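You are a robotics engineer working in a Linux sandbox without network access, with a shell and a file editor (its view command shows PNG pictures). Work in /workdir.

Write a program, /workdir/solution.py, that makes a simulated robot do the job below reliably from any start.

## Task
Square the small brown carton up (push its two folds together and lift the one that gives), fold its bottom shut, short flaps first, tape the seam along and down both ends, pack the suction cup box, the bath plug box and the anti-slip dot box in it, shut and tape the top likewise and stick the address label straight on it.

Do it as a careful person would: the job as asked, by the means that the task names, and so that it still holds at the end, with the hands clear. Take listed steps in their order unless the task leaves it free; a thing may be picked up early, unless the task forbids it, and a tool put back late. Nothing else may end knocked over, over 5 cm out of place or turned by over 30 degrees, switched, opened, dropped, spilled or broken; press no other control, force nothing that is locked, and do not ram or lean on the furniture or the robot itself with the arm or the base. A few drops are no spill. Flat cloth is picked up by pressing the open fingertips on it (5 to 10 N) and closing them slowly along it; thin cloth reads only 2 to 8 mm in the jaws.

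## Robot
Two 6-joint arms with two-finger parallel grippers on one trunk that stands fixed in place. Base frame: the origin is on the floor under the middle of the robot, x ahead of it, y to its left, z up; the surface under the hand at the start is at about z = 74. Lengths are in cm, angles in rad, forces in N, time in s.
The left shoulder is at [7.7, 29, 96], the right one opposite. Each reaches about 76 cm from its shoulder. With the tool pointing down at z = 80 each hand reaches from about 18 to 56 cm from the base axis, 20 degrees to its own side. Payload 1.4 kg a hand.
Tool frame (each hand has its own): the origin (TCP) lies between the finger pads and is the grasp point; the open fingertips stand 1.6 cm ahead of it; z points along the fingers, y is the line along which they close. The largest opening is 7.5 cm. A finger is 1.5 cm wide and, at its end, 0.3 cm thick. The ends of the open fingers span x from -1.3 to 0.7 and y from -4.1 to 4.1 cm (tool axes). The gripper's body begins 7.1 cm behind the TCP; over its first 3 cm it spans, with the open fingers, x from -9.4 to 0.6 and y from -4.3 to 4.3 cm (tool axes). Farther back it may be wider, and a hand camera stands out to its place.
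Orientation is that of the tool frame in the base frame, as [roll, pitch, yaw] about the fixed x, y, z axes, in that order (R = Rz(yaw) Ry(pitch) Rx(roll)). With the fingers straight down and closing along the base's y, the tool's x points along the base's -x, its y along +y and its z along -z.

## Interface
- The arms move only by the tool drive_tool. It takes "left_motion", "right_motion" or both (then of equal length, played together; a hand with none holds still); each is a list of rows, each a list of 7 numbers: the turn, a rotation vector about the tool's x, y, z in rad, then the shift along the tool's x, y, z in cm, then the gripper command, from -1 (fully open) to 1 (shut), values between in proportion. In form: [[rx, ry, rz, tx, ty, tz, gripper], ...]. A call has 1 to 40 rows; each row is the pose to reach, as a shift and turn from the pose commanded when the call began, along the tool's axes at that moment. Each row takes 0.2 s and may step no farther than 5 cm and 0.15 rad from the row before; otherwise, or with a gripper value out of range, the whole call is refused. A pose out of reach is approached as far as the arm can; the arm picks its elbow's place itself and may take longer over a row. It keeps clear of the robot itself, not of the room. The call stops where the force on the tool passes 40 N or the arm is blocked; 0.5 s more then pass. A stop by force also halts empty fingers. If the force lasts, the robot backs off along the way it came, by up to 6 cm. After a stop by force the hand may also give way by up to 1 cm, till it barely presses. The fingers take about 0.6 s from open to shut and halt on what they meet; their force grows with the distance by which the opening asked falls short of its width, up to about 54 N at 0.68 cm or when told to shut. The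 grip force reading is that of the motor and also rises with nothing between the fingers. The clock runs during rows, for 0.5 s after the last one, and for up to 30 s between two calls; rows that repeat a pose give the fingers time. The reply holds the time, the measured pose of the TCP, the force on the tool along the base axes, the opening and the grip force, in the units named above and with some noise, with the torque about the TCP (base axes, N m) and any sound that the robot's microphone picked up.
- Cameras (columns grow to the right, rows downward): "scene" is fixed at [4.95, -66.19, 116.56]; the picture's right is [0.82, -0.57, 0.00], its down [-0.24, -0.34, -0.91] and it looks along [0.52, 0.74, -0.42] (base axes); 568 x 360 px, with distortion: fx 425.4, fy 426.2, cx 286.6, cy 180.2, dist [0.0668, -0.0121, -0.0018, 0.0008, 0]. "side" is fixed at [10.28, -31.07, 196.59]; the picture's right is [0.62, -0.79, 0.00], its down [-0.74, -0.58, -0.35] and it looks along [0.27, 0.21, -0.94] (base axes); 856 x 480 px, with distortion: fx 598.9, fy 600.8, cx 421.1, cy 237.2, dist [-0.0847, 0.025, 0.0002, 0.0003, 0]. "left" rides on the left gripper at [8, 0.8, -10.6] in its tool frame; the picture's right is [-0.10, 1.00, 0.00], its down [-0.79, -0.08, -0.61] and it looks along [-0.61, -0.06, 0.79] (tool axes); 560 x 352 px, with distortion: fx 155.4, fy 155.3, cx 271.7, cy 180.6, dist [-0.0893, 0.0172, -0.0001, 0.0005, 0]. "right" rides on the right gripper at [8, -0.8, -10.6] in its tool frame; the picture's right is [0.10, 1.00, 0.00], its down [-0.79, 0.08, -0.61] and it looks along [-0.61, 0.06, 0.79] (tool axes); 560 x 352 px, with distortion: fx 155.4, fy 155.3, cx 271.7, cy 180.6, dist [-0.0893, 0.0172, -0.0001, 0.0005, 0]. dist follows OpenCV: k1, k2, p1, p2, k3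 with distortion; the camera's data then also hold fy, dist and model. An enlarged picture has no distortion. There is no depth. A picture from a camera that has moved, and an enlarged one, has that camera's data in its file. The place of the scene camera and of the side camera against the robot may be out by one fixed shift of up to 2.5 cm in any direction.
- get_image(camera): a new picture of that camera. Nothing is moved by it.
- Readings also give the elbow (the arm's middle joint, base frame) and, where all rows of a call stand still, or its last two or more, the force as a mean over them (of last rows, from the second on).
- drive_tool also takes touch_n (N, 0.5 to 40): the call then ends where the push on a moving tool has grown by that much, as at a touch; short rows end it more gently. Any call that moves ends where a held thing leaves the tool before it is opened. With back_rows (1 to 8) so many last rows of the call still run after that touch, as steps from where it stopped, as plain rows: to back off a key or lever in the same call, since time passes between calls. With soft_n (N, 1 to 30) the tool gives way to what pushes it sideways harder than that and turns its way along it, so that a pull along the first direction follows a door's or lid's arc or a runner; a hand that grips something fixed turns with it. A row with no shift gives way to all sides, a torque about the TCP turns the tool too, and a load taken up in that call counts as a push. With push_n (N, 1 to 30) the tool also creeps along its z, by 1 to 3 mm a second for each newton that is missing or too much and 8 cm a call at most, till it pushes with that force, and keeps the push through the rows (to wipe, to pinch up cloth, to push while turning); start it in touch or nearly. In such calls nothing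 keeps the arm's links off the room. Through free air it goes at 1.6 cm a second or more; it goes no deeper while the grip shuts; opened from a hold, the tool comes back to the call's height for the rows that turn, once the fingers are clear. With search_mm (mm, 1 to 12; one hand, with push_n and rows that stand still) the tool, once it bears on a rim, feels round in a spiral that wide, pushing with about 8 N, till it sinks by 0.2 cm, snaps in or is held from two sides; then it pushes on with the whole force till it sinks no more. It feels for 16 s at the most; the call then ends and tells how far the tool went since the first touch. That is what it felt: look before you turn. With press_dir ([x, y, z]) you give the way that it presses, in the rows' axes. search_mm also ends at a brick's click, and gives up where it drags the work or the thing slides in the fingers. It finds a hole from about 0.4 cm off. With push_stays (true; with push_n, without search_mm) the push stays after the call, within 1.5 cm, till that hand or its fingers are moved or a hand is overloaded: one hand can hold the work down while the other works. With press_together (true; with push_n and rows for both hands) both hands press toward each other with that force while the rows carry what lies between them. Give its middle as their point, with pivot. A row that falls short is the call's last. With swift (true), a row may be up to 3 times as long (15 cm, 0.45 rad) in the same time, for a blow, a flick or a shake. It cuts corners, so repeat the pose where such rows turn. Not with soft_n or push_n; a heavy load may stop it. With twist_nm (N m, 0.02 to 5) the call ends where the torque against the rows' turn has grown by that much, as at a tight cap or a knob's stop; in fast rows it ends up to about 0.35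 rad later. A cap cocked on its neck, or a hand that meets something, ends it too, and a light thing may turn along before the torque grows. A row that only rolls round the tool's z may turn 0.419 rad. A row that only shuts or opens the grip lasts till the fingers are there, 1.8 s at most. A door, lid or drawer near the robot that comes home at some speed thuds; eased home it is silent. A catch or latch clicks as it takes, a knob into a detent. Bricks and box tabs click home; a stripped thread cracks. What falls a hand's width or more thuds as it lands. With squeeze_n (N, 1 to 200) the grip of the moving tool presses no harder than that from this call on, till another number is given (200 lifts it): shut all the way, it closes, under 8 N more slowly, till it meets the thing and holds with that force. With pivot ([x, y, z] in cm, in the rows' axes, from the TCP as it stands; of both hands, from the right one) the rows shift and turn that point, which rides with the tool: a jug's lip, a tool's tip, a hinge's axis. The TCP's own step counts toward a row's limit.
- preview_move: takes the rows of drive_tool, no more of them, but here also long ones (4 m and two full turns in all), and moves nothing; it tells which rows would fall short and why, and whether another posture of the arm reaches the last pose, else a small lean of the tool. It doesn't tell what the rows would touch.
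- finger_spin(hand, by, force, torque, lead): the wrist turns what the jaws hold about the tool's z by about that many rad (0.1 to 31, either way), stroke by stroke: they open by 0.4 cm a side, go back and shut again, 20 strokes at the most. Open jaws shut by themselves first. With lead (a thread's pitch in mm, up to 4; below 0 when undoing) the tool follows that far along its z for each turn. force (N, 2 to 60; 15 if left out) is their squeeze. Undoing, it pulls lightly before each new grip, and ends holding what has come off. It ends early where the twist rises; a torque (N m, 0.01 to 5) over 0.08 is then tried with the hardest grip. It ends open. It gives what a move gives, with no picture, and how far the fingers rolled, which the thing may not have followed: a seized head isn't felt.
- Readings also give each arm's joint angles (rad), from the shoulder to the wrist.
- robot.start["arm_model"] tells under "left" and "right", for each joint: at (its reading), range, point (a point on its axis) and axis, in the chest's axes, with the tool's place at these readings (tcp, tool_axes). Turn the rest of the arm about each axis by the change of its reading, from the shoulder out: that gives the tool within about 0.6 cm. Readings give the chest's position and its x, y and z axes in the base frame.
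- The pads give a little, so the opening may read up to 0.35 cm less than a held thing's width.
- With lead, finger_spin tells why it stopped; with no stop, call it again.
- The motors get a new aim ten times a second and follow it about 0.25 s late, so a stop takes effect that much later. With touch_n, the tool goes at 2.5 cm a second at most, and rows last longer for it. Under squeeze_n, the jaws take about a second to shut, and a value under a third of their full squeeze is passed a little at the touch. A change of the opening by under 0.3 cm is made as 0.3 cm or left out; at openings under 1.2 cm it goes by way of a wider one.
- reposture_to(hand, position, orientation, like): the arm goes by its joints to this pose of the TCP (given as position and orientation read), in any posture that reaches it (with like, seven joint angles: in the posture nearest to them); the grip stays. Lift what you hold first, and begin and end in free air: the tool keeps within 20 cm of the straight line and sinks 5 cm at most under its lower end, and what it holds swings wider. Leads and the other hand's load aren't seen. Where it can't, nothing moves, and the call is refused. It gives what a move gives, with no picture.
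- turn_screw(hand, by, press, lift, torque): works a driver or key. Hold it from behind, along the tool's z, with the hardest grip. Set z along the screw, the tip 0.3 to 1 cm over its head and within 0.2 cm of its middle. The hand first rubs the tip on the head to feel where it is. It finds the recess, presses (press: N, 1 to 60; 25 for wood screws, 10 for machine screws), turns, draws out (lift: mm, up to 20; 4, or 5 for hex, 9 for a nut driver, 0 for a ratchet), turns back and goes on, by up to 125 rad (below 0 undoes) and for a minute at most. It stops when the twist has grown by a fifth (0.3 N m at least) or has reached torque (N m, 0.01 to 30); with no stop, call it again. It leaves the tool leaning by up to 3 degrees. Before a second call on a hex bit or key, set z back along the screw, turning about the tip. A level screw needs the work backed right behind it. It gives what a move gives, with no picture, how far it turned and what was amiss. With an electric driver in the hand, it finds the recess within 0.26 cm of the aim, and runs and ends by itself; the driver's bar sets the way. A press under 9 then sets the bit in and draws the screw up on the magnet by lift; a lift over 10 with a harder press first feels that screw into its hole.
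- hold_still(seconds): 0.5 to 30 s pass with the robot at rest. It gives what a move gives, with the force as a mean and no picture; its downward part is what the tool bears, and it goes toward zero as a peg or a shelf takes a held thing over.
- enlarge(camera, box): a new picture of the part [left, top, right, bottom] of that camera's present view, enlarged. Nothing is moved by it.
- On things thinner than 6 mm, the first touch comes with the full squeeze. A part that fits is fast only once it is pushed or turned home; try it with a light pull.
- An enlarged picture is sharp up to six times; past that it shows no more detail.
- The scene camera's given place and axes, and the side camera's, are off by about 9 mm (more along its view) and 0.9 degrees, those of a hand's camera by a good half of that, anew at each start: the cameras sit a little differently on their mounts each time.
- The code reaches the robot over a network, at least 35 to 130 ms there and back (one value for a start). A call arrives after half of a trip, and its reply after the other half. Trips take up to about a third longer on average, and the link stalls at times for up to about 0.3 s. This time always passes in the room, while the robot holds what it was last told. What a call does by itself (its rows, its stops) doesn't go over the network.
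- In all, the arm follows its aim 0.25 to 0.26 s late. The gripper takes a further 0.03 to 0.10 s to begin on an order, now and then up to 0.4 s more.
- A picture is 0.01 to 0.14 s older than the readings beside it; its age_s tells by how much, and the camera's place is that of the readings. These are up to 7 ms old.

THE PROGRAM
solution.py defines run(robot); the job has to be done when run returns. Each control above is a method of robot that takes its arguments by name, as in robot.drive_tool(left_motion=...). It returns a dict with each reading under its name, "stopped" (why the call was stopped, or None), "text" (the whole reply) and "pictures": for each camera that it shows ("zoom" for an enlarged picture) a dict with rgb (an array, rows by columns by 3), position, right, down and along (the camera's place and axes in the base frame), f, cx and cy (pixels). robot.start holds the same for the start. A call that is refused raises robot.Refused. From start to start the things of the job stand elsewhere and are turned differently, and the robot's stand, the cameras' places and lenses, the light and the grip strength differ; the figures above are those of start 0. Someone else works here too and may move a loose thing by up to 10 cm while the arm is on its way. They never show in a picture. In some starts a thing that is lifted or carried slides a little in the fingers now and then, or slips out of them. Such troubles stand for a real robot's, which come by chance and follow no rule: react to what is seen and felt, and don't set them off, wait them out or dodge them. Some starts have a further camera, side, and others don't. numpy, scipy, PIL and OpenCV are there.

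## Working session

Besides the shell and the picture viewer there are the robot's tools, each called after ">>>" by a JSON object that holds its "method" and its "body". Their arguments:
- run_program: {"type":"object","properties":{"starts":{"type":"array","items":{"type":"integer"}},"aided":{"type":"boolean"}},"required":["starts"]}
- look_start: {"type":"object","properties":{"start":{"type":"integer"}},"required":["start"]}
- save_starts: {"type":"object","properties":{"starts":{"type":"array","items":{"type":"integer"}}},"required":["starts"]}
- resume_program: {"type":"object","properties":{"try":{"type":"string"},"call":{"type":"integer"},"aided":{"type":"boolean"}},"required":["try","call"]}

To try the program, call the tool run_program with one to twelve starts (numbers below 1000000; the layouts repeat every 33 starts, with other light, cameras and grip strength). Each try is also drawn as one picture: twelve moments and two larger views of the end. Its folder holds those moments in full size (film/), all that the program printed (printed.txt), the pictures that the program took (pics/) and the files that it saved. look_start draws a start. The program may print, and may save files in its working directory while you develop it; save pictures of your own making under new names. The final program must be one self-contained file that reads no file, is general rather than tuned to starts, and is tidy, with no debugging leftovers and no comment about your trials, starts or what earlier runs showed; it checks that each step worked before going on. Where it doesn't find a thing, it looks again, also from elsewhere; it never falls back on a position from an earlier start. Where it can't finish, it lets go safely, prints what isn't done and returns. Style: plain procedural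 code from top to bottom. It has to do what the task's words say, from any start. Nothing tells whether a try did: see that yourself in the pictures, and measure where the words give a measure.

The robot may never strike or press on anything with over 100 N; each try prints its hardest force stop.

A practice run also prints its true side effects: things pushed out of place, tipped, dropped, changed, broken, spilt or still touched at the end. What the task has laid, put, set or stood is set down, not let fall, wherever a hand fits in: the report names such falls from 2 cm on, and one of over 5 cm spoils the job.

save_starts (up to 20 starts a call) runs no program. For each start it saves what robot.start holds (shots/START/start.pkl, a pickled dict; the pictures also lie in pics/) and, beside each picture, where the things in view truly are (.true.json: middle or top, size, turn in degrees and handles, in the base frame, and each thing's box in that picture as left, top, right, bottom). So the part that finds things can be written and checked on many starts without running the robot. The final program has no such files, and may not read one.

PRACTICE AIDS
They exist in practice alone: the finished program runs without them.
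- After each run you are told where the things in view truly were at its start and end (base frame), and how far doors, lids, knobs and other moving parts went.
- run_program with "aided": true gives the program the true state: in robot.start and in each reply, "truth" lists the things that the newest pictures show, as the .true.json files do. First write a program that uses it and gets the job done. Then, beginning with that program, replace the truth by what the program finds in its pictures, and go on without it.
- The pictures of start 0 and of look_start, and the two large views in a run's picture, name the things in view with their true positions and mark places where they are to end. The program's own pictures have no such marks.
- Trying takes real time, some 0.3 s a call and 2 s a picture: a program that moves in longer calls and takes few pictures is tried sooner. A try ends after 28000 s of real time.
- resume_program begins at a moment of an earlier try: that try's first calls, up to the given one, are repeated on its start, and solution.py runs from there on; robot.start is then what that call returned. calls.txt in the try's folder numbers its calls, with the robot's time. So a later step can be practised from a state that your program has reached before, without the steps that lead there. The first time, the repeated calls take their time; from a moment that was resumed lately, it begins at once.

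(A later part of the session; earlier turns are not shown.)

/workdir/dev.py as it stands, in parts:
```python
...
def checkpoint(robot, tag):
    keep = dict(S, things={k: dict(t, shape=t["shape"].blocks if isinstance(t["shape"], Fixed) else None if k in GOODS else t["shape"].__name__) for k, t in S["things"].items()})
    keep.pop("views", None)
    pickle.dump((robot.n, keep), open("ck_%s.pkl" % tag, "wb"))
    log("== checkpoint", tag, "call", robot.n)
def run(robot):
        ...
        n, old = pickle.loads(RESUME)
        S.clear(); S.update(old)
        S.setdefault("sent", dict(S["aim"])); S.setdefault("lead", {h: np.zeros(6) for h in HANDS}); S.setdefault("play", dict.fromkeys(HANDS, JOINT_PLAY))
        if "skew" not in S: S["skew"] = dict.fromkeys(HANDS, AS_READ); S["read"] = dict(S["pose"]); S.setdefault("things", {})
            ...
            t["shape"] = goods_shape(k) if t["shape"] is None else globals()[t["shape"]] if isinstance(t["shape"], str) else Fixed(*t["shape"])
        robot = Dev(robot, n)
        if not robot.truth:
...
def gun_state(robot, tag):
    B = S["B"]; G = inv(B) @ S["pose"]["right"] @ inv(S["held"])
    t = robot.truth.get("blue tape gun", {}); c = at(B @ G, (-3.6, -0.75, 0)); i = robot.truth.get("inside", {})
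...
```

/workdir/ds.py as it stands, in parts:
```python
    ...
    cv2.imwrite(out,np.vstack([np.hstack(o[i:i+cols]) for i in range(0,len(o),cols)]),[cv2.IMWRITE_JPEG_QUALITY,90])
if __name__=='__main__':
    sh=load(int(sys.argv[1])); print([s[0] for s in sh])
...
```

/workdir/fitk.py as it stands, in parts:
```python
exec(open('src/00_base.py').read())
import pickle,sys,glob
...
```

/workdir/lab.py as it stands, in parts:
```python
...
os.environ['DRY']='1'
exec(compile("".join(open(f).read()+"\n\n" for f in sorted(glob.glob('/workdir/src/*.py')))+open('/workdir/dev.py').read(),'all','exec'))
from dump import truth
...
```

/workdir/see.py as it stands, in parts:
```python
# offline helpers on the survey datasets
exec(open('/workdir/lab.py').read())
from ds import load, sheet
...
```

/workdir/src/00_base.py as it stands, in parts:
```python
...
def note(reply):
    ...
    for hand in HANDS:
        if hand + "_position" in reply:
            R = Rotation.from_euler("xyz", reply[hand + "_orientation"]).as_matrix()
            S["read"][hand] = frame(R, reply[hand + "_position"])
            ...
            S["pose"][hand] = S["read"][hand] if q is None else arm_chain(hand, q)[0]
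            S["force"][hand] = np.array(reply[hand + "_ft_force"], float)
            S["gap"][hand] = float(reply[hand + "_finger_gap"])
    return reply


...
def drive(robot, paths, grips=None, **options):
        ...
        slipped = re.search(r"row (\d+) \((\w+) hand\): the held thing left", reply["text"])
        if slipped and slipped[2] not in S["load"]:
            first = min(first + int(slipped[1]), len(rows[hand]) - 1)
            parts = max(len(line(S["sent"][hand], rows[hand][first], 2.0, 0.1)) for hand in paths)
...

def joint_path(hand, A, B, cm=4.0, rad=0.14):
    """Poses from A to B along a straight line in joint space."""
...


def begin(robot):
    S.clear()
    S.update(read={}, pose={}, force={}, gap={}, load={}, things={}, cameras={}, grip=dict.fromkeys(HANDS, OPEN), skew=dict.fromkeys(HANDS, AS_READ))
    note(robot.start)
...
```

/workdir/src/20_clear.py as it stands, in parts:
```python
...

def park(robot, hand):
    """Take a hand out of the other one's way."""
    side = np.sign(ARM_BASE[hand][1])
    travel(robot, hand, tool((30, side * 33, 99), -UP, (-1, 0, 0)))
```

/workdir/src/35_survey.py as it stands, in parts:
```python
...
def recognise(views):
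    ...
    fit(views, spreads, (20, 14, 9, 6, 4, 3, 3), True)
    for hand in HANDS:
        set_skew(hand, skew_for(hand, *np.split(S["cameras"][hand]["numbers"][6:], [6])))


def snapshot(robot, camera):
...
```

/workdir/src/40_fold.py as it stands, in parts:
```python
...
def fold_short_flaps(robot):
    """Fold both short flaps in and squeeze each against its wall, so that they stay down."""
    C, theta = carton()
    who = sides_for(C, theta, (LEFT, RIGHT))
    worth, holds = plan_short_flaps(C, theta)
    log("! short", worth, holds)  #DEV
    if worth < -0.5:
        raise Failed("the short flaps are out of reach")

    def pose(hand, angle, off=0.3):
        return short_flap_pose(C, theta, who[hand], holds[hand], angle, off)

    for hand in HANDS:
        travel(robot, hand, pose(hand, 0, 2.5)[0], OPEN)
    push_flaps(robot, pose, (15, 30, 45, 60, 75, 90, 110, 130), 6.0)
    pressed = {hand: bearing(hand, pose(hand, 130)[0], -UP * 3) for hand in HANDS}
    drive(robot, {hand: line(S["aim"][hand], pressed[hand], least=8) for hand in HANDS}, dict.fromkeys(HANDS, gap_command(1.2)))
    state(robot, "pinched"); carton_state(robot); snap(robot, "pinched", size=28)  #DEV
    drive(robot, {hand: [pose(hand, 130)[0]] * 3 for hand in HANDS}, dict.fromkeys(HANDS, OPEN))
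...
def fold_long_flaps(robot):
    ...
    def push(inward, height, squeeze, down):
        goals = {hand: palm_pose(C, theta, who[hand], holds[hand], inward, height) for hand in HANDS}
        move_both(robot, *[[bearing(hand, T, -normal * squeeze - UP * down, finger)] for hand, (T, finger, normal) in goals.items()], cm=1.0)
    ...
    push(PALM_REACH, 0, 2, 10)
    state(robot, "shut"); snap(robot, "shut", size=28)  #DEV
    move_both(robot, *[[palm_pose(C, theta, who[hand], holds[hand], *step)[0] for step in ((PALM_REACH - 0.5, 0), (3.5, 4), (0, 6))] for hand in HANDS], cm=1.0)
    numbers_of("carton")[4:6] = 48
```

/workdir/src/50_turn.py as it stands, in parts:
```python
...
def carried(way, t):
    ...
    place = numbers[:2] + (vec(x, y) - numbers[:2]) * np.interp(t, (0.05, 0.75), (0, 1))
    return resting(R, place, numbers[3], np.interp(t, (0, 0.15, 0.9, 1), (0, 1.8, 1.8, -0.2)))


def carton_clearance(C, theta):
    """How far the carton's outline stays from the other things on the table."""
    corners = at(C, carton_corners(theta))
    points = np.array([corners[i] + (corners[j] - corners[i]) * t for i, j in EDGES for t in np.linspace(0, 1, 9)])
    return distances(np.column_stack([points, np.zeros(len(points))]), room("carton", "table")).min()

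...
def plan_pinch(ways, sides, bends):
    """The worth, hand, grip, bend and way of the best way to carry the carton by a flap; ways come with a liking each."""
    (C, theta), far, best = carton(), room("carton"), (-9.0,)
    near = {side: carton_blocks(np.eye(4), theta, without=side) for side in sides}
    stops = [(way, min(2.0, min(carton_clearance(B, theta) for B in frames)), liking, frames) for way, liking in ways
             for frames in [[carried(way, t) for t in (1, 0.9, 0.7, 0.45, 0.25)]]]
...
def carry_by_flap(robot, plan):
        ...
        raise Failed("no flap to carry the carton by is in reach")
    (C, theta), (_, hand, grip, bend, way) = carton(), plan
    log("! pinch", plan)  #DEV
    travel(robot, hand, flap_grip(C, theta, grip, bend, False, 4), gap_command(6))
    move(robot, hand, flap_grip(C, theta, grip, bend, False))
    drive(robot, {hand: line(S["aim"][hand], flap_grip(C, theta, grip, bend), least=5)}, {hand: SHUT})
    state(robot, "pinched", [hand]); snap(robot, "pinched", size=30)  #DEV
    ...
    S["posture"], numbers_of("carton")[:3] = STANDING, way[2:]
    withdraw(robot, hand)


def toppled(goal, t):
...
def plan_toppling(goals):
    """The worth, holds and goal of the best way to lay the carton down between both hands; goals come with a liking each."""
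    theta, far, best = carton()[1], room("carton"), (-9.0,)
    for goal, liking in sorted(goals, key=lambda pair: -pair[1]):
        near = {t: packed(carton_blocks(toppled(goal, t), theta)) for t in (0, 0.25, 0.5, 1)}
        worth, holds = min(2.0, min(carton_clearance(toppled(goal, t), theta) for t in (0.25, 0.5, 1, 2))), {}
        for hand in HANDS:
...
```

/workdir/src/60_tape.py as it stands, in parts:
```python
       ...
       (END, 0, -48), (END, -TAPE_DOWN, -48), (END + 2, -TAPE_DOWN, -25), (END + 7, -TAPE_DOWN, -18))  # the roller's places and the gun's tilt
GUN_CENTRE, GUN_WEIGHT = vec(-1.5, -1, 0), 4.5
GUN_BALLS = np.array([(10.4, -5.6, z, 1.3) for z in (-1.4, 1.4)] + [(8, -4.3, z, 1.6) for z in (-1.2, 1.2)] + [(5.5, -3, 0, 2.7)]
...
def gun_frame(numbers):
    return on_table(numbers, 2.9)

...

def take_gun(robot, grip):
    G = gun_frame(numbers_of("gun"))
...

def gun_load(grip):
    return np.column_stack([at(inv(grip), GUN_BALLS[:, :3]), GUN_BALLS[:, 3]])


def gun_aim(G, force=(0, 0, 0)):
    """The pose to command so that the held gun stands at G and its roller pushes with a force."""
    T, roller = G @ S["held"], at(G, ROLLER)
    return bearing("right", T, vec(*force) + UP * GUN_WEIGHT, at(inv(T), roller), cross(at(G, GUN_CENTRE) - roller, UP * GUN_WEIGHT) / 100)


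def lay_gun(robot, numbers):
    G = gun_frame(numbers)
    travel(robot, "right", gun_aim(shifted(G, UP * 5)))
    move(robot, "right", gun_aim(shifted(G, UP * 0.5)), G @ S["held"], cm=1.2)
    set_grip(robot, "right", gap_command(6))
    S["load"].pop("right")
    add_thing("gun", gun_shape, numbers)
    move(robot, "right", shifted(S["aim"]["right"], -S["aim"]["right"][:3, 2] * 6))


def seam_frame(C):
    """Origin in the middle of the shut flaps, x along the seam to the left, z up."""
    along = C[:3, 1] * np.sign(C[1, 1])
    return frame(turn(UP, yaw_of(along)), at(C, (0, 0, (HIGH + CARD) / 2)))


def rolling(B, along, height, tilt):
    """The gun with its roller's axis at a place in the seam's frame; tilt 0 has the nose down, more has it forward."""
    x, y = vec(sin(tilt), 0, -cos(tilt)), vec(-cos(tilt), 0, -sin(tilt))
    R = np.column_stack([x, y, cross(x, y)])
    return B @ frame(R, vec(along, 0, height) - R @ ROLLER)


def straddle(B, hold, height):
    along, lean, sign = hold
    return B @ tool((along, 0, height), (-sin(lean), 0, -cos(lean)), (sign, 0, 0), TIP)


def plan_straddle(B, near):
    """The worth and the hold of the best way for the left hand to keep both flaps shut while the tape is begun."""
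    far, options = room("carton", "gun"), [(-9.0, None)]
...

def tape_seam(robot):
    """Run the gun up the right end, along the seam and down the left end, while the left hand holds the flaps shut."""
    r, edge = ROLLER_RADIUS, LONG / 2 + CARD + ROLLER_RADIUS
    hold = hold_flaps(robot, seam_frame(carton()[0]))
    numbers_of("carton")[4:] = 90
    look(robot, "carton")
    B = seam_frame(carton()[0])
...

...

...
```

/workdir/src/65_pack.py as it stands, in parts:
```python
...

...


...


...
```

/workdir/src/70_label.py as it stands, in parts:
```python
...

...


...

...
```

```bash
cd /workdir && cat >> src/38_square.py <<'E'


def lift_fold(robot):
    """Push the flat carton's two folds together and lift the right one as it gives."""
    for _ in range(4):
        F = floor_frame()
        (_, left), (_, right) = plan_lifting(F)
        log("! lifting", plan_lifting(F))  #DEV
        travel(robot, "left", on_fold(F, left, 13, 5, -35), SHUT)
        travel(robot, "right", on_fold(F, right, -28, 5, 0), SHUT)
        if still_there(robot, "carton"):
            break
    F = floor_frame()

    def push(*keys):
        poses = []
        for theta, slide, force, lean in keys:
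            y, z = -LONG / 2 - WIDE * cos(theta) - slide, WIDE * sin(theta)
            _, inward, up = force * unit((0, LONG + WIDE * cos(theta), z))
            poses.append((bearing("left", on_fold(F, left, LONG / 2 + 0.4 - slide, 0, lean), -F[:3, 1] * inward - UP * 3),
                          bearing("right", on_fold(F, right, y - 0.7, max(0, z - 1.2), 0), F[:3, 1] * inward - UP * (up if theta else 2))))
        move_both(robot, *zip(*poses), cm=0.8)
        span = np.linalg.norm(at(S["pose"]["left"], TIP) - at(S["pose"]["right"], TIP))
        state(robot, "push %s span %.2f" % (keys[-1], span)); carton_state(robot)  #DEV
        return span

    move_both(robot, [on_fold(F, left, 12.7, -0.6, -35)], [on_fold(F, right, -27.7, -0.5, 0)], cm=1.5)
    push((0, 0, 3, -35), (0, 0, 6, -35))
    span = push((8, 0, 11, -35), (20, 0, 14, -35))
    for force in range(17, 36, 3):
        before, span = span, push((20, 0, force, -35))
        if carton_state(robot)[1] > 8:
            break
    push((24, 1, 17, -35), (30, 2, 13, -35), (45, 4.4, 9, -35), (60, 7.5, 7, -38))
    push((75, 11, 6, -42), (90, SLIDE, 5, -45), (100, SLIDE, 5, -48))
    wait(robot, 3)
    push((85, SLIDE, 1, -48), (70, SLIDE, 0, -48), (55, SLIDE, -1, -48), (45, SLIDE, -3, -48))
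    move(robot, "right", shifted(S["aim"]["right"], UP * 7))
    numbers_of("carton")[:4] = *at(F, (0, -SLIDE - WIDE / 2 * cos(50), 0))[:2], numbers_of("carton")[2], 50


def bend_over(robot):
    """Push the opened carton well past square, so that it springs back to about square."""
    F, theta = floor_frame(), carton()[1]
    left = best_hold("left", lambda hold: [on_fold(F, hold, y, z, -50) for y, z in ((11.4, 0), (20, 4), (28, 6))])[1]
    right = best_hold("right", lambda hold: [hook(F, hold, angle) for angle in (theta, 100, 140)], 17)[1]
    log("! bend", left, right)  #DEV

    def push(*angles):
        forces = [F[:3, 1] * np.interp(a, (50, 95, 110), (1, 2.5, 1)) - UP * np.interp(a, (50, 85, 100, 120, 150), (0, 1, 7, 6, 4)) for a in angles]
        move(robot, "right", *[bearing("right", hook(F, right, a), force, WING) for a, force in zip(angles, forces)], cm=0.9)
        state(robot, "hook %d" % angles[-1], ["right"]); carton_state(robot)  #DEV

    travel(robot, "left", on_fold(F, left, 13, 1, -50), SHUT)
    travel(robot, "right", hook(F, right, theta, (0, -3, 2)), SHUT)
    stop = bearing("left", on_fold(F, left, 11.4, 0, -50), -F[:3, 1] - UP * 3)
    move_both(robot, [on_fold(F, left, 12.5, 0, -50), stop], [hook(F, right, theta, (0, -3, 0)), hook(F, right, theta)], cm=1)
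    push(*np.linspace(theta, 102, 10))
    move(robot, "left", on_fold(F, left, 20, 4, -50), on_fold(F, left, 28, 6, -50))
    push(*range(106, 143, 4))
    wait(robot, 2)
    move(robot, "right", *[hook(F, right, a, vec(0, -1.5, 1) * min(1, (140 - a) / 60)) for a in range(140, 69, -5)], cm=0.9)
    move(robot, "right", shifted(S["aim"]["right"], UP * 5 - F[:3, 1] * 2))
    numbers_of("carton")[:4] = *F[:2, 3], numbers_of("carton")[2], 86


def square_up(robot):
    look(robot, "carton")
    if carton()[1] < 30:
        flat = numbers_of("carton").copy()
        lift_fold(robot)
        look(robot, "carton", [flat])
    for _ in range(2):
        if 30 <= carton()[1] < 80:
            bend_over(robot)
            look(robot, "carton")
    if abs(carton()[1] - 90) > 16:
        raise Failed("the carton does not stay square")
E
python3 - <<'E'
import re
s=open('src/00_base.py').read()
s=s.replace('''def joint_path(''','''def wait(robot, seconds):
    note(robot.hold_still(seconds=seconds))


def joint_path(''')
s=s.replace('''        if slipped and slipped[2] not in S["load"]:
''','''        if slipped and slipped[2] in S["held"]:
            raise Failed("the %s slipped from the fingers" % S["held"][slipped[2]]["name"])
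        if slipped:
''')
s=s.replace("load={}, things","load={}, held={}, things")
open('src/00_base.py','w').write(s)

s=open('src/35_survey.py').read()
s+='''

def still_there(robot, name):
    """Whether a thing has stayed where the hands are about to take it."""
    aims = dict(S["aim"])
    return look(robot, name) < 1.5 and all(S["aim"][hand] is aims[hand] for hand in HANDS)


def shows(robot, kind, points):
    """How far the cameras that can see some points agree on their colour."""
    views = [snapshot(robot, camera) for camera in S["cameras"]]
    seen = []
    for view in views:
        colours, shown = colours_at(view, project(view, points))
        shown &= first_hit(view["T"][:3, 3], points, packed([part for name in S["things"] for part in coloured(name)]))[1] > np.linalg.norm(points - view["T"][:3, 3], axis=1) - 1
        if shown.sum() > len(points) / 3:
            seen.append(likeness(colours[shown], kind).mean())
    log("  shows", kind, np.round(seen, 2))  #DEV
    return np.mean(seen) if seen else np.nan
'''
open('src/35_survey.py','w').write(s)

s=open('src/40_fold.py').read()
s=s.replace('''    C, theta = carton()
    who = sides_for(C, theta, (LEFT, RIGHT))
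    worth, holds = plan_short_flaps(C, theta)
    log("! short", worth, holds)  #DEV
    if worth < -0.5:
        raise Failed("the short flaps are out of reach")

    def pose(hand, angle, off=0.3):
        return short_flap_pose(C, theta, who[hand], holds[hand], angle, off)

    for hand in HANDS:
        travel(robot, hand, pose(hand, 0, 2.5)[0], OPEN)
''','''    who = sides_for(*carton(), (LEFT, RIGHT))
    worth, holds = plan_short_flaps(*carton())
    log("! short", worth, holds)  #DEV

    def pose(hand, angle, off=0.3):
        return short_flap_pose(*carton(), who[hand], holds[hand], angle, off)

    travel_both(robot, {hand: pose(hand, 0, 2.5)[0] for hand in HANDS}, dict.fromkeys(HANDS, OPEN))
    if not still_there(robot, "carton"):
        raise Failed("the carton was moved")
''')
s=s.replace('''    state(robot, "pinched"); carton''','''    wait(robot, 4)
    state(robot, "pinched"); carton''')
s=s.replace('''    C, theta = carton()
    who = sides_for(C, theta, (FAR, NEAR))
    worth, holds = plan_long_flaps(C, theta)
    log("! long", worth, holds)  #DEV
    if worth < -0.3:
        raise Failed("the long flaps are out of reach")
''','''    who = sides_for(*carton(), (FAR, NEAR))
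    worth, holds = plan_long_flaps(*carton())
    log("! long", worth, holds)  #DEV

    def pose(hand, inward, height):
        return palm_pose(*carton(), who[hand], holds[hand], inward, height)
''')
s=s.replace("{hand: palm_pose(C, theta, who[hand], holds[hand], inward, height) for","{hand: pose(hand, inward, height) for")
s=s.replace('''    for hand in HANDS:
        travel(robot, hand, palm_pose(C, theta, who[hand], holds[hand], -2.5, PALM_HEIGHT)[0], gap_command(palm_gap(holds[hand][1])))
''','''    travel_both(robot, {hand: pose(hand, -2.5, PALM_HEIGHT)[0] for hand in HANDS}, {hand: gap_command(palm_gap(holds[hand][1])) for hand in HANDS})
    if not still_there(robot, "carton"):
        raise Failed("the carton was moved")
''')
s=s.replace('''    state(robot, "shut")''','''    wait(robot, 3)
    state(robot, "shut")''')
s=s.replace("[[palm_pose(C, theta, who[hand], holds[hand], *step)[0] for","[[pose(hand, *step)[0] for")
open('src/40_fold.py','w').write(s)

s=open('src/20_clear.py').read()
s=s[:s.index('def park')]+'''def park(robot, hand):
    """Take a hand out of the other one's way."""
    side, blocks = np.sign(ARM_BASE[hand][1]), room()
    poses = [tool((x, side * y, z), -UP, (-1, 0, 0)) for z in (99, 104) for y in (33, 27, 40, 21) for x in (30, 25)]
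    travel(robot, hand, max(poses, key=lambda T: min(3.0, margin(hand, T, blocks, None, 7.5, load=S["load"].get(hand)))))


def make_way(robot, hand, goal):
    """Park the other hand if it stands where this one is to go."""
    if between(balls(hand, goal, 7.5, S["load"].get(hand)), standing(other(hand))) < 6:
        park(robot, other(hand))


def travel_both(robot, goals, grips):
    order = sorted(HANDS, key=lambda hand: -between(balls(hand, goals[hand], 7.5), standing(other(hand))))
    make_way(robot, order[0], goals[order[0]])
    for hand in order:
        travel(robot, hand, goals[hand], grips[hand])
'''
open('src/20_clear.py','w').write(s)
E
cat > src/37_hold.py <<'E'
# ---------------------------------------------------------------- picking up and setting down
# A grip is the tool's pose in the frame of a thing's foot.


def take(robot, hand, name, grip, width, squeeze, outline):
    """Pick a thing up; its outline is a set of balls in the frame of its foot."""
    T = on_table(numbers_of(name)) @ grip
    make_way(robot, hand, T)
    travel(robot, hand, shifted(T, -T[:3, 2] * 5), gap_command(width + 4))
    if not still_there(robot, name):
        raise Failed("the %s was moved" % name)
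    F = on_table(numbers_of(name))
    move(robot, hand, F @ grip @ frame(None, (0, 0, -4)))
    settle(robot, hand, F @ grip)
    set_grip(robot, hand, SHUT, 6, squeeze_n=squeeze)
    state(robot, "gripped", [hand])  #DEV
    if abs(S["gap"][hand] - width) > 0.8:
        set_grip(robot, hand, gap_command(width + 4), squeeze_n=200)
        raise Failed("the fingers missed the %s" % name)
    grip = frame(grip[:3, :3], at(inv(F), S["pose"][hand][:3, 3]) * vec(1, 0, 1) + grip[:3, 3] * vec(0, 1, 0))
    S["held"][hand] = dict(S["things"].pop(name), name=name, grip=grip, width=width)
    S["load"][hand] = in_hand(outline, grip)


def in_hand(outline, grip):
    return np.column_stack([at(inv(grip), outline[:, :3]), outline[:, 3]])


def grip_of(hand):
    if S["gap"][hand] < S["held"][hand]["width"] - 1:
        raise Failed("the %s slipped from the fingers" % S["held"][hand]["name"])
    return S["held"][hand]["grip"]


def see_grip(robot, hand):
    """See how a held thing sits in the fingers."""
    held, load = S["held"][hand], S["load"].pop(hand)
    views = [snapshot(robot, camera) for camera in S["cameras"] if camera != other(hand)]
    S["load"][hand] = load
    T, parts = S["pose"][hand], [(inv(grip_of(hand)) @ inv(on_table(np.zeros(3))) @ P, half, kind) for P, half, kind in held["shape"](np.zeros(3))]
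    best_fit(views, "in hand", lambda numbers: [(T @ nudge(numbers) @ P, half, kind) for P, half, kind in parts], [(0, np.zeros(6))], (0.7, 4, 0.7, 0.7, 0.05, 0.7))
    keep_look(robot, "in hand", views, hand)  #DEV
    seen = S["things"].pop("in hand")
    if seen["share"] > 0.4:
        held["grip"] = held["grip"] @ inv(nudge(seen["numbers"]))


def release(robot, hand, opening):
    """Open the fingers; what they held counts as lying on the table under them."""
    held = S["held"].pop(hand)
    F = S["pose"][hand] @ inv(held["grip"])
    add_thing(held["name"], held["shape"], (*F[:2, 3], yaw_of(F[:3, 0])))
    del S["load"][hand]
    set_grip(robot, hand, gap_command(opening), squeeze_n=200)
E
python3 - <<'E'
s=open('/workdir/src/60_tape.py').read()
a=s.index('def take_gun'); b=s.index('def seam_frame')
s=s[:a]+'''def gun_load(grip):
    return in_hand(GUN_BALLS, grip)


def gun_aim(G, force=(0, 0, 0)):
    """The pose to command so that the held gun stands at G and its roller pushes with a force."""
    T, roller = G @ inv(GUN_ON_FOOT) @ grip_of("right"), at(G, ROLLER)
    return bearing("right", T, vec(*force) + UP * GUN_WEIGHT, at(inv(T), roller), cross(at(G, GUN_CENTRE) - roller, UP * GUN_WEIGHT) / 100)


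def gun_room(numbers, grip, far):
    """The room to spare for a grip on the lying gun."""
    T = gun_frame(numbers) @ grip
    return min(margin("right", pose, far, None, 6.0) for pose in (T, shifted(T, -T[:3, 2] * 5), shifted(T, UP * 6)))


def take_gun(robot, grip):
    G = gun_frame(numbers_of("gun"))
    take(robot, "right", "gun", GUN_ON_FOOT @ grip, HANDLE_WIDE, 200, GUN_BALLS + (*GUN_ON_FOOT[:3, 3], 0))
    move(robot, "right", gun_aim(G), gun_aim(shifted(G, UP * 4)))


def lay_gun(robot, numbers):
    G = gun_frame(numbers)
    travel(robot, "right", gun_aim(shifted(G, UP * 4)))
    move(robot, "right", gun_aim(shifted(G, UP * 0.5)), on_table(numbers) @ grip_of("right"), cm=1.2)
    release(robot, "right", 6)
    move(robot, "right", shifted(S["aim"]["right"], -S["aim"]["right"][:3, 2] * 5))


def shift_gun(robot, places):
    """Lay the gun on the best of some places, which come with a liking each."""
    far, best = room("gun"), (-9.0,)
    for way, lean, x in product((1, -1), range(-20, 61, 10), (-8.5, -11, -14, -17)):
        grip, cost = gun_grip(way, lean, x), abs(lean - 15) / 60 - (x + 8.5) / 2
        start = min(1.2, gun_room(numbers_of("gun"), grip, far), distances(balls("right", frame(None, (40, -30, 80)) @ gun_grip(-1, 0), 0)[:0], far).sum() + handle_room(grip))
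        for place, liking in places:
            if start > 0 and start + liking - cost > best[0]:
                spare = min(start, gun_room(place, grip, far))
                if spare > 0 and spare + liking - cost > best[0]:
                    best = spare + liking - cost, grip, place
                    S["dev"] = way, lean, x  #DEV
    if len(best) == 1:
        raise Failed("the gun is out of reach")
    log("! shift gun", best[0], S["dev"], numbers_of("gun"), best[2])  #DEV
    take_gun(robot, best[1])
    lay_gun(robot, best[2])
    look(robot, "gun")


def handle_room(grip):
    """How far the open fingers of a grip stay from the gun's roll."""
    fingers = FINGER_BALLS.copy()
    fingers[:, 1] = (fingers[:, 1] + 3) * FINGER_SIDES
    points = at(grip, fingers[:, :3])
    return (np.maximum(np.linalg.norm(points[:, :2], axis=1) - 5.4, points[:, 2] - 2.6) - fingers[:, 3]).min()


def gun_fits(numbers, far):
    """How far the lying gun stays from other things and within the table's edges."""
    outline = np.column_stack([at(gun_frame(numbers), GUN_BALLS[:, :3]), GUN_BALLS[:, 3]])
    return min(distances(outline, far).min(), over_table(gun_frame(numbers)[:3, 3]) - 6)


def fetch_gun(robot):
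    """Take the gun in the grip for taping; if it lies wrong for that, turn it on the table first."""
    look(robot, "gun")
    far, beside_it, lying = room("gun"), room("gun", "table"), numbers_of("gun")
    if gun_room(lying, WORKING_GRIP, far) < 0.4:
        places = []
        for place in product(range(12, 64, 3), range(-66, 0, 3), range(-90, 151, 10)):
            if np.hypot(*(numbers_of("carton")[:2] - place[:2])) > 27 and over_table((*place[:2], 0)) > 7 and gun_room(place, WORKING_GRIP, far) > 0.7:
                spare = gun_fits(place, beside_it)
                places += [(vec(*place), min(spare, 3.0) / 2 - np.linalg.norm(vec(*(place - lying)[:2], wrap(place[2] - lying[2]) / 5)) / 20)] * int(spare > 1.2)
        shift_gun(robot, sorted(places, key=lambda pair: -pair[1])[:150])
    take_gun(robot, WORKING_GRIP)


def return_gun(robot):
    """Lay the gun back where it was at first."""
    look(robot, "gun")
    far, home = room("gun", "table"), S["gun's place"]
    for _ in range(3):
        off = numbers_of("gun") - home
        if np.hypot(*off[:2]) < 2.5 and abs(wrap(off[2])) < 14:
            return
        offs = [vec(*off) for off in product((0, -1, 1), (0, -1, 1), (0, -8, 8))]
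        shift_gun(robot, [(home + off, min(2.0, gun_fits(home + off, far)) - np.linalg.norm(off / vec(1, 1, 8)) / 3) for off in offs])
    raise Failed("the gun is not back in its place")


'''+s[b:]
s=s.replace('''distances(balls("right", frame(None, (40, -30, 80)) @ gun_grip(-1, 0), 0)[:0], far).sum() + ''','')
s=s.replace("    return on_table(numbers, 2.9)","    return on_table(numbers) @ GUN_ON_FOOT")
s=s.replace("GUN_CENTRE, GUN_WEIGHT = vec(-1.5, -1, 0), 4.5","GUN_ON_FOOT, GUN_CENTRE, GUN_WEIGHT, HANDLE_WIDE = frame(None, (0, 0, 2.9)), vec(-1.5, -1, 0), 4.5, 2.1")
s=s[:s.index('def tape_seam')]+'''def tape_seam(robot):
    """Run the gun up the right end, along the seam and down the left end, while the left hand holds the flaps shut."""
    r, B = ROLLER_RADIUS, seam_frame(carton()[0])
    hold = plan_straddle(B, packed(carton_blocks(*carton(), [90] * 4)))[1]
    log("! straddle", hold, taping_room(*carton()))  #DEV
    if hold is None:
        raise Failed("the seam is out of reach")
    travel(robot, "left", straddle(B, hold, 7), OPEN)
    if not still_there(robot, "carton"):
        raise Failed("the carton was moved")
    B = seam_frame(carton()[0])
    move(robot, "left", straddle(B, hold, 4), bearing("left", straddle(B, hold, 2.5), -UP * 8), cm=1)
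    drive(robot, {"left": line(S["aim"]["left"], bearing("left", straddle(B, hold, 0), -UP * 15), least=8)}, {"left": gap_command(3)})
    state(robot, "held", ["left"])  #DEV
    numbers_of("carton")[4:] = 90
    look(robot, "carton", free=())
    B = seam_frame(carton()[0])
    S["B"] = B  #DEV
    second_hold = plan_beside(B, packed(parts_of("carton")))[1]
    if second_hold is None:
        raise Failed("the seam is out of reach")

    def roll(*keys, cm=1.0):
        move(robot, "right", *[gun_aim(rolling(B, *key[:3]), B[:3, 0] * key[3] + UP * key[4]) for key in keys], cm=cm, rad=0.08)
        gun_state(robot, "roll")  #DEV

    travel(robot, "right", gun_aim(rolling(B, *RUN[0])))
    see_grip(robot, "right")
    checkpoint(robot, "ready%d" % S["lower flaps"])  #DEV
    roll((-END - 1, -TAPE_DOWN, 0, 0, 0))
    roll((-END, -TAPE_DOWN, 0, 7, 0))
    roll((-END, -2.5, 0, 7, 1), (-END, 0, 0, 6, 1), (0.3 * r - END, 0.7 * r, 0, 4, -3), (r - END, r, 0, 3, -7))
    roll((-3, r, 0, 2, -7))
    snap(robot, "top", at(B, (-8, 0, -3)), 14)  #DEV
    move(robot, "left", straddle(B, hold, 1), straddle(B, hold, 7))
    travel(robot, "left", beside(B, second_hold, 4), SHUT)
    move(robot, "left", beside(B, second_hold, 0), bearing("left", beside(B, second_hold, 0), -UP * 12), cm=1)
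    roll((2, r, -20, 0, -7), (8, r, -48, 0, -7))
    roll((END + 0.5, r, -48, 0.5, -7))
    move(robot, "left", bearing("left", beside(B, second_hold, 0), -UP * 15 + B[:3, 0] * 3))
    roll((END, -1.5, -48, -2, 0), (END, -2, -48, -6, -1), cm=0.7)
    roll((END, -TAPE_DOWN, -48, -6, -1), cm=0.7)
    snap(robot, "down", at(B, (8, 0, 0)), 25)  #DEV
    roll((END + 0.5, -TAPE_DOWN, -48, 0, 0))
    roll(*[(END + 0.8 + (tilt + 48) / 22, -TAPE_DOWN, tilt, 0, 0) for tilt in (-38, -28, -18)], (*RUN[-1], 0, 0))
    move(robot, "left", beside(B, second_hold, 4))
    roll((END + 7, 6, -10, 0, 0), cm=2)
'''
open('/workdir/src/60_tape.py','w').write(s)

s=open('/workdir/src/65_pack.py').read()
s=s[:s.index('def take_box')]+'''def take_box(robot, hand, name, grip):
    take(robot, hand, name, grip, GOODS[name][1][1], 12, box_balls(name, np.eye(4)))
    move(robot, hand, shifted(S["aim"][hand], UP * 4))


def free_places(name):
    """Places on the table where a box lies well clear of the other things."""
    far = room(name, "table")
    return [vec(x, y, yaw) for x, y in product(range(14, 63, 4), range(-20, 57, 4)) if over_table((x, y, 0)) > 5
            for yaw in range(0, 180, 30) if distances(box_balls(name, on_table((x, y, yaw))), far).min() > 2]


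def pass_box(robot, name, places):
    """Set a box down with the left hand on the best of some places, which come with a liking each."""
    far, best = room(name, "table"), (-9.0,)
    places = sorted([(place + (0, 0, half_turn), liking) for place, liking in places for half_turn in (0, 180)], key=lambda pair: -pair[1])
    for key in product((1, -1), (0,), (0, 15, -15, 30, -30, -45, -60), (0, 15, -15)):
        grip, cost = box_grip(name, *key), abs(key[2]) / 60 + abs(key[3]) / 15
        start = min(2.0, grip_room("left", on_table(numbers_of(name)), grip, far))
        for place, liking in places:
            if start > 0 and start + liking - cost > best[0]:
                spare = min(start, grip_room("left", on_table(place), grip, far))
                if spare > 0 and spare + liking - cost > best[0]:
                    best = spare + liking - cost, grip, place
    if len(best) == 1:
        raise Failed("the %s is out of reach" % name)
    _, grip, place = best
    log("! pass", name, best[0], numbers_of(name), place)  #DEV
    take_box(robot, "left", name, grip)
    make_way(robot, "left", on_table(place) @ grip)
    travel(robot, "left", on_table(place, 4) @ grip_of("left"))
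    settle(robot, "left", on_table(place) @ grip_of("left"))
    release(robot, "left", 7.5)
    move(robot, "left", shifted(S["aim"]["left"], UP * 5))
    look(robot, name)


def clear_away(robot, zone):
    """Move the boxes out of a zone, which is a set of balls."""
    for name in GOODS:
        if name in S["things"] and between(box_balls(name, on_table(numbers_of(name))), zone) < 0:
            look(robot, name)
            places = [place for place in free_places(name) if between(box_balls(name, on_table(place)), zone) > 1.5]
            pass_box(robot, name, [(place, -np.hypot(*(place - numbers_of(name))[:2]) / 20) for place in places])


def packing_hold(hand, name, place, far):
    """The room to spare for taking a box from a place into the carton, and the way round that gives it."""
    return max((min(2.0, grip_room(hand, on_table(place), box_grip(name, sign, *PACKING_GRIP), far)), sign) for sign in (1, -1))


def pack_box(robot, name):
    look(robot, "carton")
    make_workable(robot, [packing_room, short_flap_room, closing_room])
    look(robot, name)
    (_, hand, way), far = plan_stowing(carton()[0]), room(name, "table")
    if packing_hold(hand, name, numbers_of(name), far)[0] < 0.7:
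        places = [(place, packing_hold(hand, name, place, far)[0]) for place in free_places(name)]
        pass_box(robot, name, [(place, spare) for place, spare in places if spare > 1.2])
    sign = packing_hold(hand, name, numbers_of(name), far)[1]
    park(robot, other(hand))
    take_box(robot, hand, name, box_grip(name, sign, *PACKING_GRIP))

    def pose(step):
        return stowing(carton()[0], hand, name, way)[step] @ frame(turn(UP, 90 - 90 * sign)) @ grip_of(hand)

    travel(robot, hand, pose(0))
    look(robot, "carton", free=[other(hand)])
    see_grip(robot, hand)
    move(robot, hand, pose(0), pose(1), pose(2), cm=1.5)
    way_out = [shifted(pose(3), UP * 3), pose(1), pose(0)]
    settle(robot, hand, pose(3))
    state(robot, "in", [hand]); tr(robot, name)  #DEV
    release(robot, hand, GOODS[name][1][1] + 0.9)
    del S["things"][name]
    move(robot, hand, *way_out, cm=2)
    tr(robot, *GOODS); snap(robot, "in", cams=(hand,))  #DEV
'''
open('/workdir/src/65_pack.py','w').write(s)

s=open('/workdir/src/50_turn.py').read()
s=s.replace("(0, 1.8, 1.8, -0.2)))","(0, 1.8, 1.8, -0.2) if tilt else (0, 0.4, 0.4, 0)))")
s=s.replace('''def carton_clearance(C, theta):
    """How far the carton's outline stays from the other things on the table."""''','''def carton_clearance(C, theta, others):
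    """How far the carton's outline stays from other things."""''')
s=s.replace('''room("carton", "table")).min()''','others).min()')
s=s.replace('''(C, theta), far, best = carton(), room("carton"), (-9.0,)''','''(C, theta), far, others, best = carton(), room("carton"), room("carton", "table"), (-9.0,)''')
s=s.replace("carton_clearance(B, theta)","carton_clearance(B, theta, others)")
s=s.replace('''theta, far, best = carton()[1], room("carton"), (-9.0,)''','''theta, far, others, best = carton()[1], room("carton"), room("carton", "table"), (-9.0,)''')
s=s.replace("carton_clearance(toppled(goal, t), theta)","carton_clearance(toppled(goal, t), theta, others)")
s=s.replace('''    travel(robot, hand, flap_grip(C, theta, grip, bend, False, 4), gap_command(6))
    move(robot, hand, flap_grip(C, theta, grip, bend, False))
''','''    park(robot, other(hand))
    travel(robot, hand, flap_grip(*carton(), grip, bend, False, 4), gap_command(6))
    if not still_there(robot, "carton"):
        raise Failed("the carton was moved")
    C, theta = carton()
    move(robot, hand, flap_grip(C, theta, grip, bend, False))
''').replace('''    (C, theta), (_, hand, grip, bend, way) = carton(), plan
''','''    _, hand, grip, bend, way = plan
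''')
s=s.replace('''    for hand in HANDS:
        travel(robot, hand, wall_touch(hand, holds[hand], goal, 0, 3)[0], SHUT)
''','''    travel_both(robot, {hand: wall_touch(hand, holds[hand], goal, 0, 3)[0] for hand in HANDS}, dict.fromkeys(HANDS, SHUT))
    if not still_there(robot, "carton"):
        raise Failed("the carton was moved")
''')
s=s.replace('''    withdraw(robot, hand)
''','''    withdraw(robot, hand)
    look(robot, "carton")
''')
s+='''    for hand in HANDS:
        withdraw(robot, hand)
    look(robot, "carton")
'''
open('/workdir/src/50_turn.py','w').write(s)

s=open('/workdir/src/70_label.py').read()
s=s[:s.index('    def stroke(')]+'''    def dab(*alongs):
        for along in alongs:
            above = dabbing(P, press, along, 1.5)
            move(robot, "right", above, dabbing(P, press, along), bearing("right", dabbing(P, press, along), -UP * 7), cm=0.8)
            move(robot, "right", *[dabbing(P, press, along), above] * (along != 0.5), cm=0.8) if along != 0.5 else None

    dab(3.5, 0.5)
    tr(robot, "address"); snap(robot, "pressed", P[:3, 3], 14)  #DEV
    del S["load"]["left"]
    set_grip(robot, "left", gap_command(1.3))
    move(robot, "left", shifted(laying(P, key, 10), UP * 0.5 - P[:3, 0] * 4), cm=0.6)
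    move(robot, "left", shifted(laying(P, key, 10), UP * 3 - P[:3, 0] * 10))
    move(robot, "right", dabbing(P, press, 0.5), dabbing(P, press, 0.5, 1.5))
    set_grip(robot, "right", gap_command(3.6))
    dab(-2, -4.2, 0, 2, 4.2)
    tr(robot, "address"); snap(robot, "done", P[:3, 3], 14, ("scene", "right")); log("want", P[:3, 3], yaw_of(P[:3, 0]))  #DEV
'''
s=s.replace("stroking","dabbing").replace("def dabbing(P, key, along, across=0.0, height=0.0)","def dabbing(P, key, along, height=0.0)").replace("tool((along, across, height), (-sin(key[1])","tool((along, 0, height), (-sin(key[1])").replace("dabbing(P, press, 3.5, 0, 3)","dabbing(P, press, 3.5, 3)")
s=s.replace('''def stick_label(robot):
''','''def stick_label(robot):
    look(robot, "carton")
''')
s=s.replace('''    travel(robot, "left", shifted(T, -L[:3, 0] * 4), gap_command(3))
''','''    park(robot, "right")
    travel(robot, "left", shifted(T, -L[:3, 0] * 4), gap_command(3))
    if not still_there(robot, "feeder"):
        raise Failed("the label was moved")
    L = on_table(numbers_of("feeder"), FEEDER_HIGH)
    T = L @ label_grip(*key)
''')
open('/workdir/src/70_label.py','w').write(s)
E
cat > src/80_job.py <<'E'
# ---------------------------------------------------------------- the job
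# Each kind of work on the standing carton has a function that tells how much room there is to spare for it.

BEST_PLACE = vec(42, -8, 46)  # x, y and turn of a standing carton that both arms reach most easily


def short_flap_room(C, theta):
    return plan_short_flaps(C, theta)[0] + 0.3


def closing_room(C, theta):
    spare = taping_room(C, theta)
    return spare if spare < 0 else min(spare, plan_long_flaps(C, theta)[0] + 0.3)


def packing_room(C, _):
    return plan_stowing(C)[0]


def work_places(needs):
    """The best few places for the standing carton, with a liking each that grows with the count of coming needs met."""
    theta, others, found = carton()[1], room("carton", "table"), []
    places = [vec(*place) for place in product(range(36, 55, 3), range(-20, 23, 3), range(6, 67, 10))]
    for place in sorted(places, key=lambda place: np.linalg.norm((place - BEST_PLACE) / vec(1, 1.5, 3))):
        C = resting(turn(UP, place[2]), place, theta)
        spare, liking = min(1.0, (over_table(C[:3, 3]) - 8) / 3, (carton_clearance(C, theta, others) - 1) / 2), 0
        for count, need in enumerate(needs):
            spare = min(spare, need(C, theta)) if spare > 0.2 else 0
            liking = 2 * (count + spare) if spare > 0.2 else liking
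        found += [(place, liking)] * int(liking > 0)
        if sum(liking > 2 * len(needs) - 2 for _, liking in found) >= 10:
            break
    log("! places", sorted(found, key=lambda pair: -pair[1])[:3])  #DEV
    return sorted(found, key=lambda pair: -pair[1])[:25]


def make_workable(robot, needs):
    """Slide the standing carton to a better place if its next need is not met."""
    C, theta = carton()
    if needs[0](C, theta) < 0 or over_table(C[:3, 3]) < 7:
        carry_by_flap(robot, plan_pinch([((UP, 0, *place), liking) for place, liking in work_places(needs)], (FAR, NEAR), (0,)))
        if needs[0](*carton()) < -0.3:
            raise Failed("the carton does not stand within reach")


def make_room(robot):
    """Move the boxes out of the way of the work on the carton."""
    middle = min([vec(x, y, TABLE) for x in range(42, 55) for y in range(-8, 23) if over_table((x, y, 0)) > 10], key=lambda p: np.hypot(*(p - BEST_PLACE)[:2] / vec(1, 2)))
    clear_away(robot, np.array([(*middle, 16), (*at(floor_frame(), (-1, 13, 0)), 4)]))


def stand_up(robot, needs):
    """Take the lying carton by its upper flap and stand it up."""
    look(robot, "carton")
    carry_by_flap(robot, plan_pinch([(((0, 1, 0), 90, *place), liking) for place, liking in work_places(needs)], (FAR,), (15, 25, 35, 45)))


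def shut_short_flaps(robot):
    look(robot, "carton")
    make_workable(robot, [short_flap_room, closing_room])
    fold_short_flaps(robot)


def shut_long_flaps(robot):
    look(robot, "carton")
    make_workable(robot, [closing_room])
    fold_long_flaps(robot)


def tape(robot):
    look(robot, "carton")
    if "right" not in S["held"]:
        fetch_gun(robot)
    tape_seam(robot)
    lay_gun(robot, S["held"]["right"]["numbers"])


def lay_down(robot):
    """Lay the carton on its side once its bottom is taped."""
    look(robot, "carton")
    numbers = numbers_of("carton")
    if not S["lower flaps"]:
        S["posture"], S["lower flaps"], numbers[3:] = UPSIDE_DOWN, 90, (180 - numbers[3], 0, 0, 0, 0)
    goals = [vec(numbers[0] + x, numbers[1] + y, yaw) for x in (0, -3, 3) for y in (0, -5, 5) for yaw in (45, 60, 75, 90)]
    topple_carton(robot, plan_toppling([(goal, -abs(goal[2] - 60) / 60 - np.hypot(*(goal[:2] - numbers[:2])) / 20) for goal in goals if over_table((*goal[:2], 0)) > 9]))


def steps():
    """The job's steps: what each does, its function and that function's arguments."""
    def shutting(end):
        return [("fold the short %s flaps" % end, shut_short_flaps), ("fold the long %s flaps" % end, shut_long_flaps), ("tape the %s" % end, tape)]

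    return [("find the things", survey), ("make room", make_room), ("square the carton up", square_up),
            ("stand it on its top", stand_up, [short_flap_room, closing_room]), *shutting("bottom"),
            ("lay it down", lay_down), ("stand it on its bottom", stand_up, [packing_room, short_flap_room, closing_room]),
            *[("pack the %s" % name, pack_box, name) for name in PACKING], *shutting("top"),
            ("put the tape gun back", return_gun), ("stick the label on", stick_label)]


def recover(robot):
    """Get the hands clear after a step went wrong."""
    for hand in HANDS:
        if hand in S["held"] and S["gap"][hand] < S["held"][hand]["width"] - 1:
            release(robot, hand, 7.5)
        try:
            withdraw(robot, hand)
        except Failed as trouble:
            print(trouble)


def carry_out(robot, todo):
    """Do the steps in turn, each with a few tries; gives those that are left."""
    for done, (title, step, *arguments) in enumerate(todo):
        begin_step(robot, title)  #DEV
        for _ in range(4):
            try:
                step(robot, *arguments)
                break
            except (Failed, robot.Refused) as trouble:
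                print("Could not %s: %s." % (title, trouble))
                log("!! FAILED", title, trouble)  #DEV
                recover(robot)
        else:
            return todo[done:]
    return []
E
cat > src/99_main.py <<'E'
def run(robot):
    begin(robot)
    left_over = carry_out(robot, steps())
    print("Not done: %s." % "; ".join(step[0] for step in left_over) if left_over else "The carton is packed, taped and labelled.")
E
cat >> dev.py <<'E'
def begin_step(robot, title):
    S["step"] = [s[0] for s in steps()].index(title)
    if "carton" in S["things"]: S["dev_centre"] = carton()[0][:3, 3]
    log("! ====", S["step"], title, "t%.0f" % robot.t)
    if not DRY: checkpoint(robot, "s%d" % S["step"])
def true_place(robot, name):
    T = robot.truth
    if name == "carton": return true_numbers(robot)
    if name in GOODS and name in T: return vec(*T[name]["centre"][:2], T[name]["yaw"])
    if name == "gun" and "blue tape gun" in T: t = T["blue tape gun"]; return vec(*at(on_table((*t["centre"][:2], t["yaw"])), (3.6, .75, 0))[:2], t["yaw"])
    if name == "feeder" and "address label" in T: t = T["address label"]; return vec(*t["centre"][:2], t["yaw"] + 90)
def plain_state():
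    strip = lambda k, t: dict(t, shape=None if k in GOODS or k == "in hand" else t["shape"].__name__)
    return dict(S, things={k: strip(k, t) for k, t in S["things"].items()}, held={h: strip(t["name"], t) for h, t in S["held"].items()})
def restore_state(old):
    S.clear(); S.update(old)
    for k, t in list(S["things"].items()) + [(t["name"], t) for t in S["held"].values()]:
        t["shape"] = goods_shape(k) if k in GOODS else globals().get(t["shape"])
_PICS = []
def keep_look(robot, name, views, before=None):
    for k in ([name] if name != "survey" else ("carton", "gun", "feeder", *GOODS)):
        t = S["things"][k]; true = true_place(robot, k) if robot.truth else None
        if k == "carton" and true is not None: _LOG.pop()
        d = None if true is None else t["numbers"] - true
        if d is not None: d[2] = wrap(d[2], 180)
        log("  #%d see" % robot.n, k[:7], t["numbers"].round(1), *(() if d is None else ("err", d[:2].round(1), d[2:].round().astype(int))), "s%.0f n%d d%.2f" % (100 * t["share"], t["count"], t["doubt"][:2].max()), "".join(v["camera"][:2] for v in views) if name != "survey" else "")
    if not DRY:
        shots = _PICS[-len(views):]
        pickle.dump((name, plain_state(), before if isinstance(before, (str, type(None))) else before["numbers"], shots, robot.truth), open("look_%03d.pkl" % robot.n, "wb"))
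_make_view = make_view
def make_view(camera, picture):
    _PICS.append((camera, dict(picture, rgb=cv2.imencode(".jpg", picture["rgb"], [1, 97, cv2.IMWRITE_JPEG_SAMPLING_FACTOR, cv2.IMWRITE_JPEG_SAMPLING_FACTOR_444])[1]), {k: dict(S[k]) for k in ("read", "pose", "gap", "load", "skew")}))
    return _make_view(camera, picture)
E
python3 - <<'E'
s=open('/workdir/dev.py').read()
a=s.index('    keep = dict(S, things'); b=s.index('    pickle.dump((robot.n, keep)')
s=s[:a]+'    keep = plain_state()\n'+s[b:]
a=s.index('        S.clear(); S.update(old)\n        S.setdefault("sent"'); b=s.index('        robot = Dev(robot, n)')
s=s[:a]+'        restore_state(old)\n'+s[b:]
s=s.replace('''inv(S["held"])''','''inv(inv(GUN_ON_FOOT) @ S["held"]["right"]["grip"])''')
s=s.replace('''    log("== checkpoint", tag, "call", robot.n)''','''    _LOG[-1] += " ck %s call %d" % (tag, robot.n)''')
open('/workdir/dev.py','w').write(s)
E
cat > plan.py <<'E'
# kinematic dry run of the whole job on modelled layouts: plan.py 0,1,2 [v]
exec(open('/workdir/lab.py').read())
from multiprocessing import Pool
class Mock:
    class Refused(Exception): pass
    n=0; t=0; truth={}
    def rep(s,P=None):
        o=dict(text='',stopped=None,time=s.t)
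        for h in HANDS:
            A=(P or {}).get(h,S['sent'][h]); o[h+'_position']=A[:3,3]; o[h+'_orientation']=Rotation.from_matrix(A[:3,:3]).as_euler('xyz'); o[h+'_ft_force']=[0,0,0]; o[h+'_finger_gap']=max(s.width.get(h,0),(1-S['grip'][h])*3.75)
        return o
    def drive_tool(s,**k):
        s.n+=1; P={}
        for h in HANDS:
            rows=k.get(h+'_motion')
            if rows is None: continue
            bad=0
            for r in rows:
                P[h]=S['sent'][h]@frame(Rotation.from_rotvec(r[:3]).as_matrix(),r[3:6]); bad+=joints(h,P[h],AS_READ) is None
            if bad: log('!! out of reach',h,bad)
            n=len(rows)
        s.t+=n*.2+.6
        return s.rep(P)
    def hold_still(s,seconds): s.t+=seconds; return s.rep()
def look(*a,**k): return 0.0
def nothing(*a,**k): return None,20,{}
survey=see_grip=snap=carton_state=tr=gun_state=checkpoint=state=print_=nothing
def shows(*a): return np.nan
_take=take
def take(robot,hand,name,grip,width,*a):
    robot.width[hand]=width; _take(robot,hand,name,grip,width,*a)
_aof=ahead_of_friction
def ahead_of_friction(hand,path):
    w=min(-1 if q is None else min((q-JOINT_LOW).min(),(JOINT_HIGH-q).min()) for T in path for q in [joints(hand,T)])
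    if w<-0.03: log('!  beyond limit',hand,'%.2f'%w,[f.name for f in traceback.extract_stack()[-5:-2]])
    return _aof(hand,path)
def one(n):
    global print
    _LOG.clear(); set_room(n); S['play']=dict.fromkeys(HANDS,0*JOINT_PLAY); S["gun's place"]=numbers_of('gun').copy(); r=Mock(); r.width={}; t0=time.time(); print=nothing
    for h in HANDS: S['aim'][h]=S['pose'][h]=S['sent'][h]=S['read'][h]=tool((30,ARM_BASE[h][1]*.7,104),-UP,(-1,0,0))
    try: left=carry_out(r,steps()); res='OK' if not left else 'STOP '+left[0][0]
    except Exception: res='CRASH '+traceback.format_exc()[-500:]
    L=[l for l in _LOG if l.startswith('!' if len(sys.argv)>2 else ('!!','!  '))]
    L=list(dict.fromkeys(L))
    return re.sub(r'array|np\.float64| +(?= )|(?<=\[) ','','%d %s t%.0f cpu %.0f pinch %d pass %d gun %d'%(n,res,r.t,time.time()-t0,*[sum(l.startswith(k) for l in _LOG) for k in ('! pinch','! pass','! shift')])+''.join('\n   '+l[:200] for l in L))
if __name__=='__main__':
    N=range(32) if sys.argv[1]=='all' else [int(a) for a in sys.argv[1].split(',')]
    with Pool(2) as p:
        for o in p.imap(one,N): sys.stdout.write(o+'\n'); sys.stdout.flush()
E
export OMP_NUM_THREADS=1; timeout 550 python3 plan.py 0 v
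```

```text
0 STOP square the carton up t6 cpu 0 pinch 0 pass 0 gun 0
 ! ==== 0 find the things t0
 ! ==== 1 make room t0
 ! ==== 2 square the carton up t0
 !! FAILED square the carton up a pose is out of the left arm's reach
```

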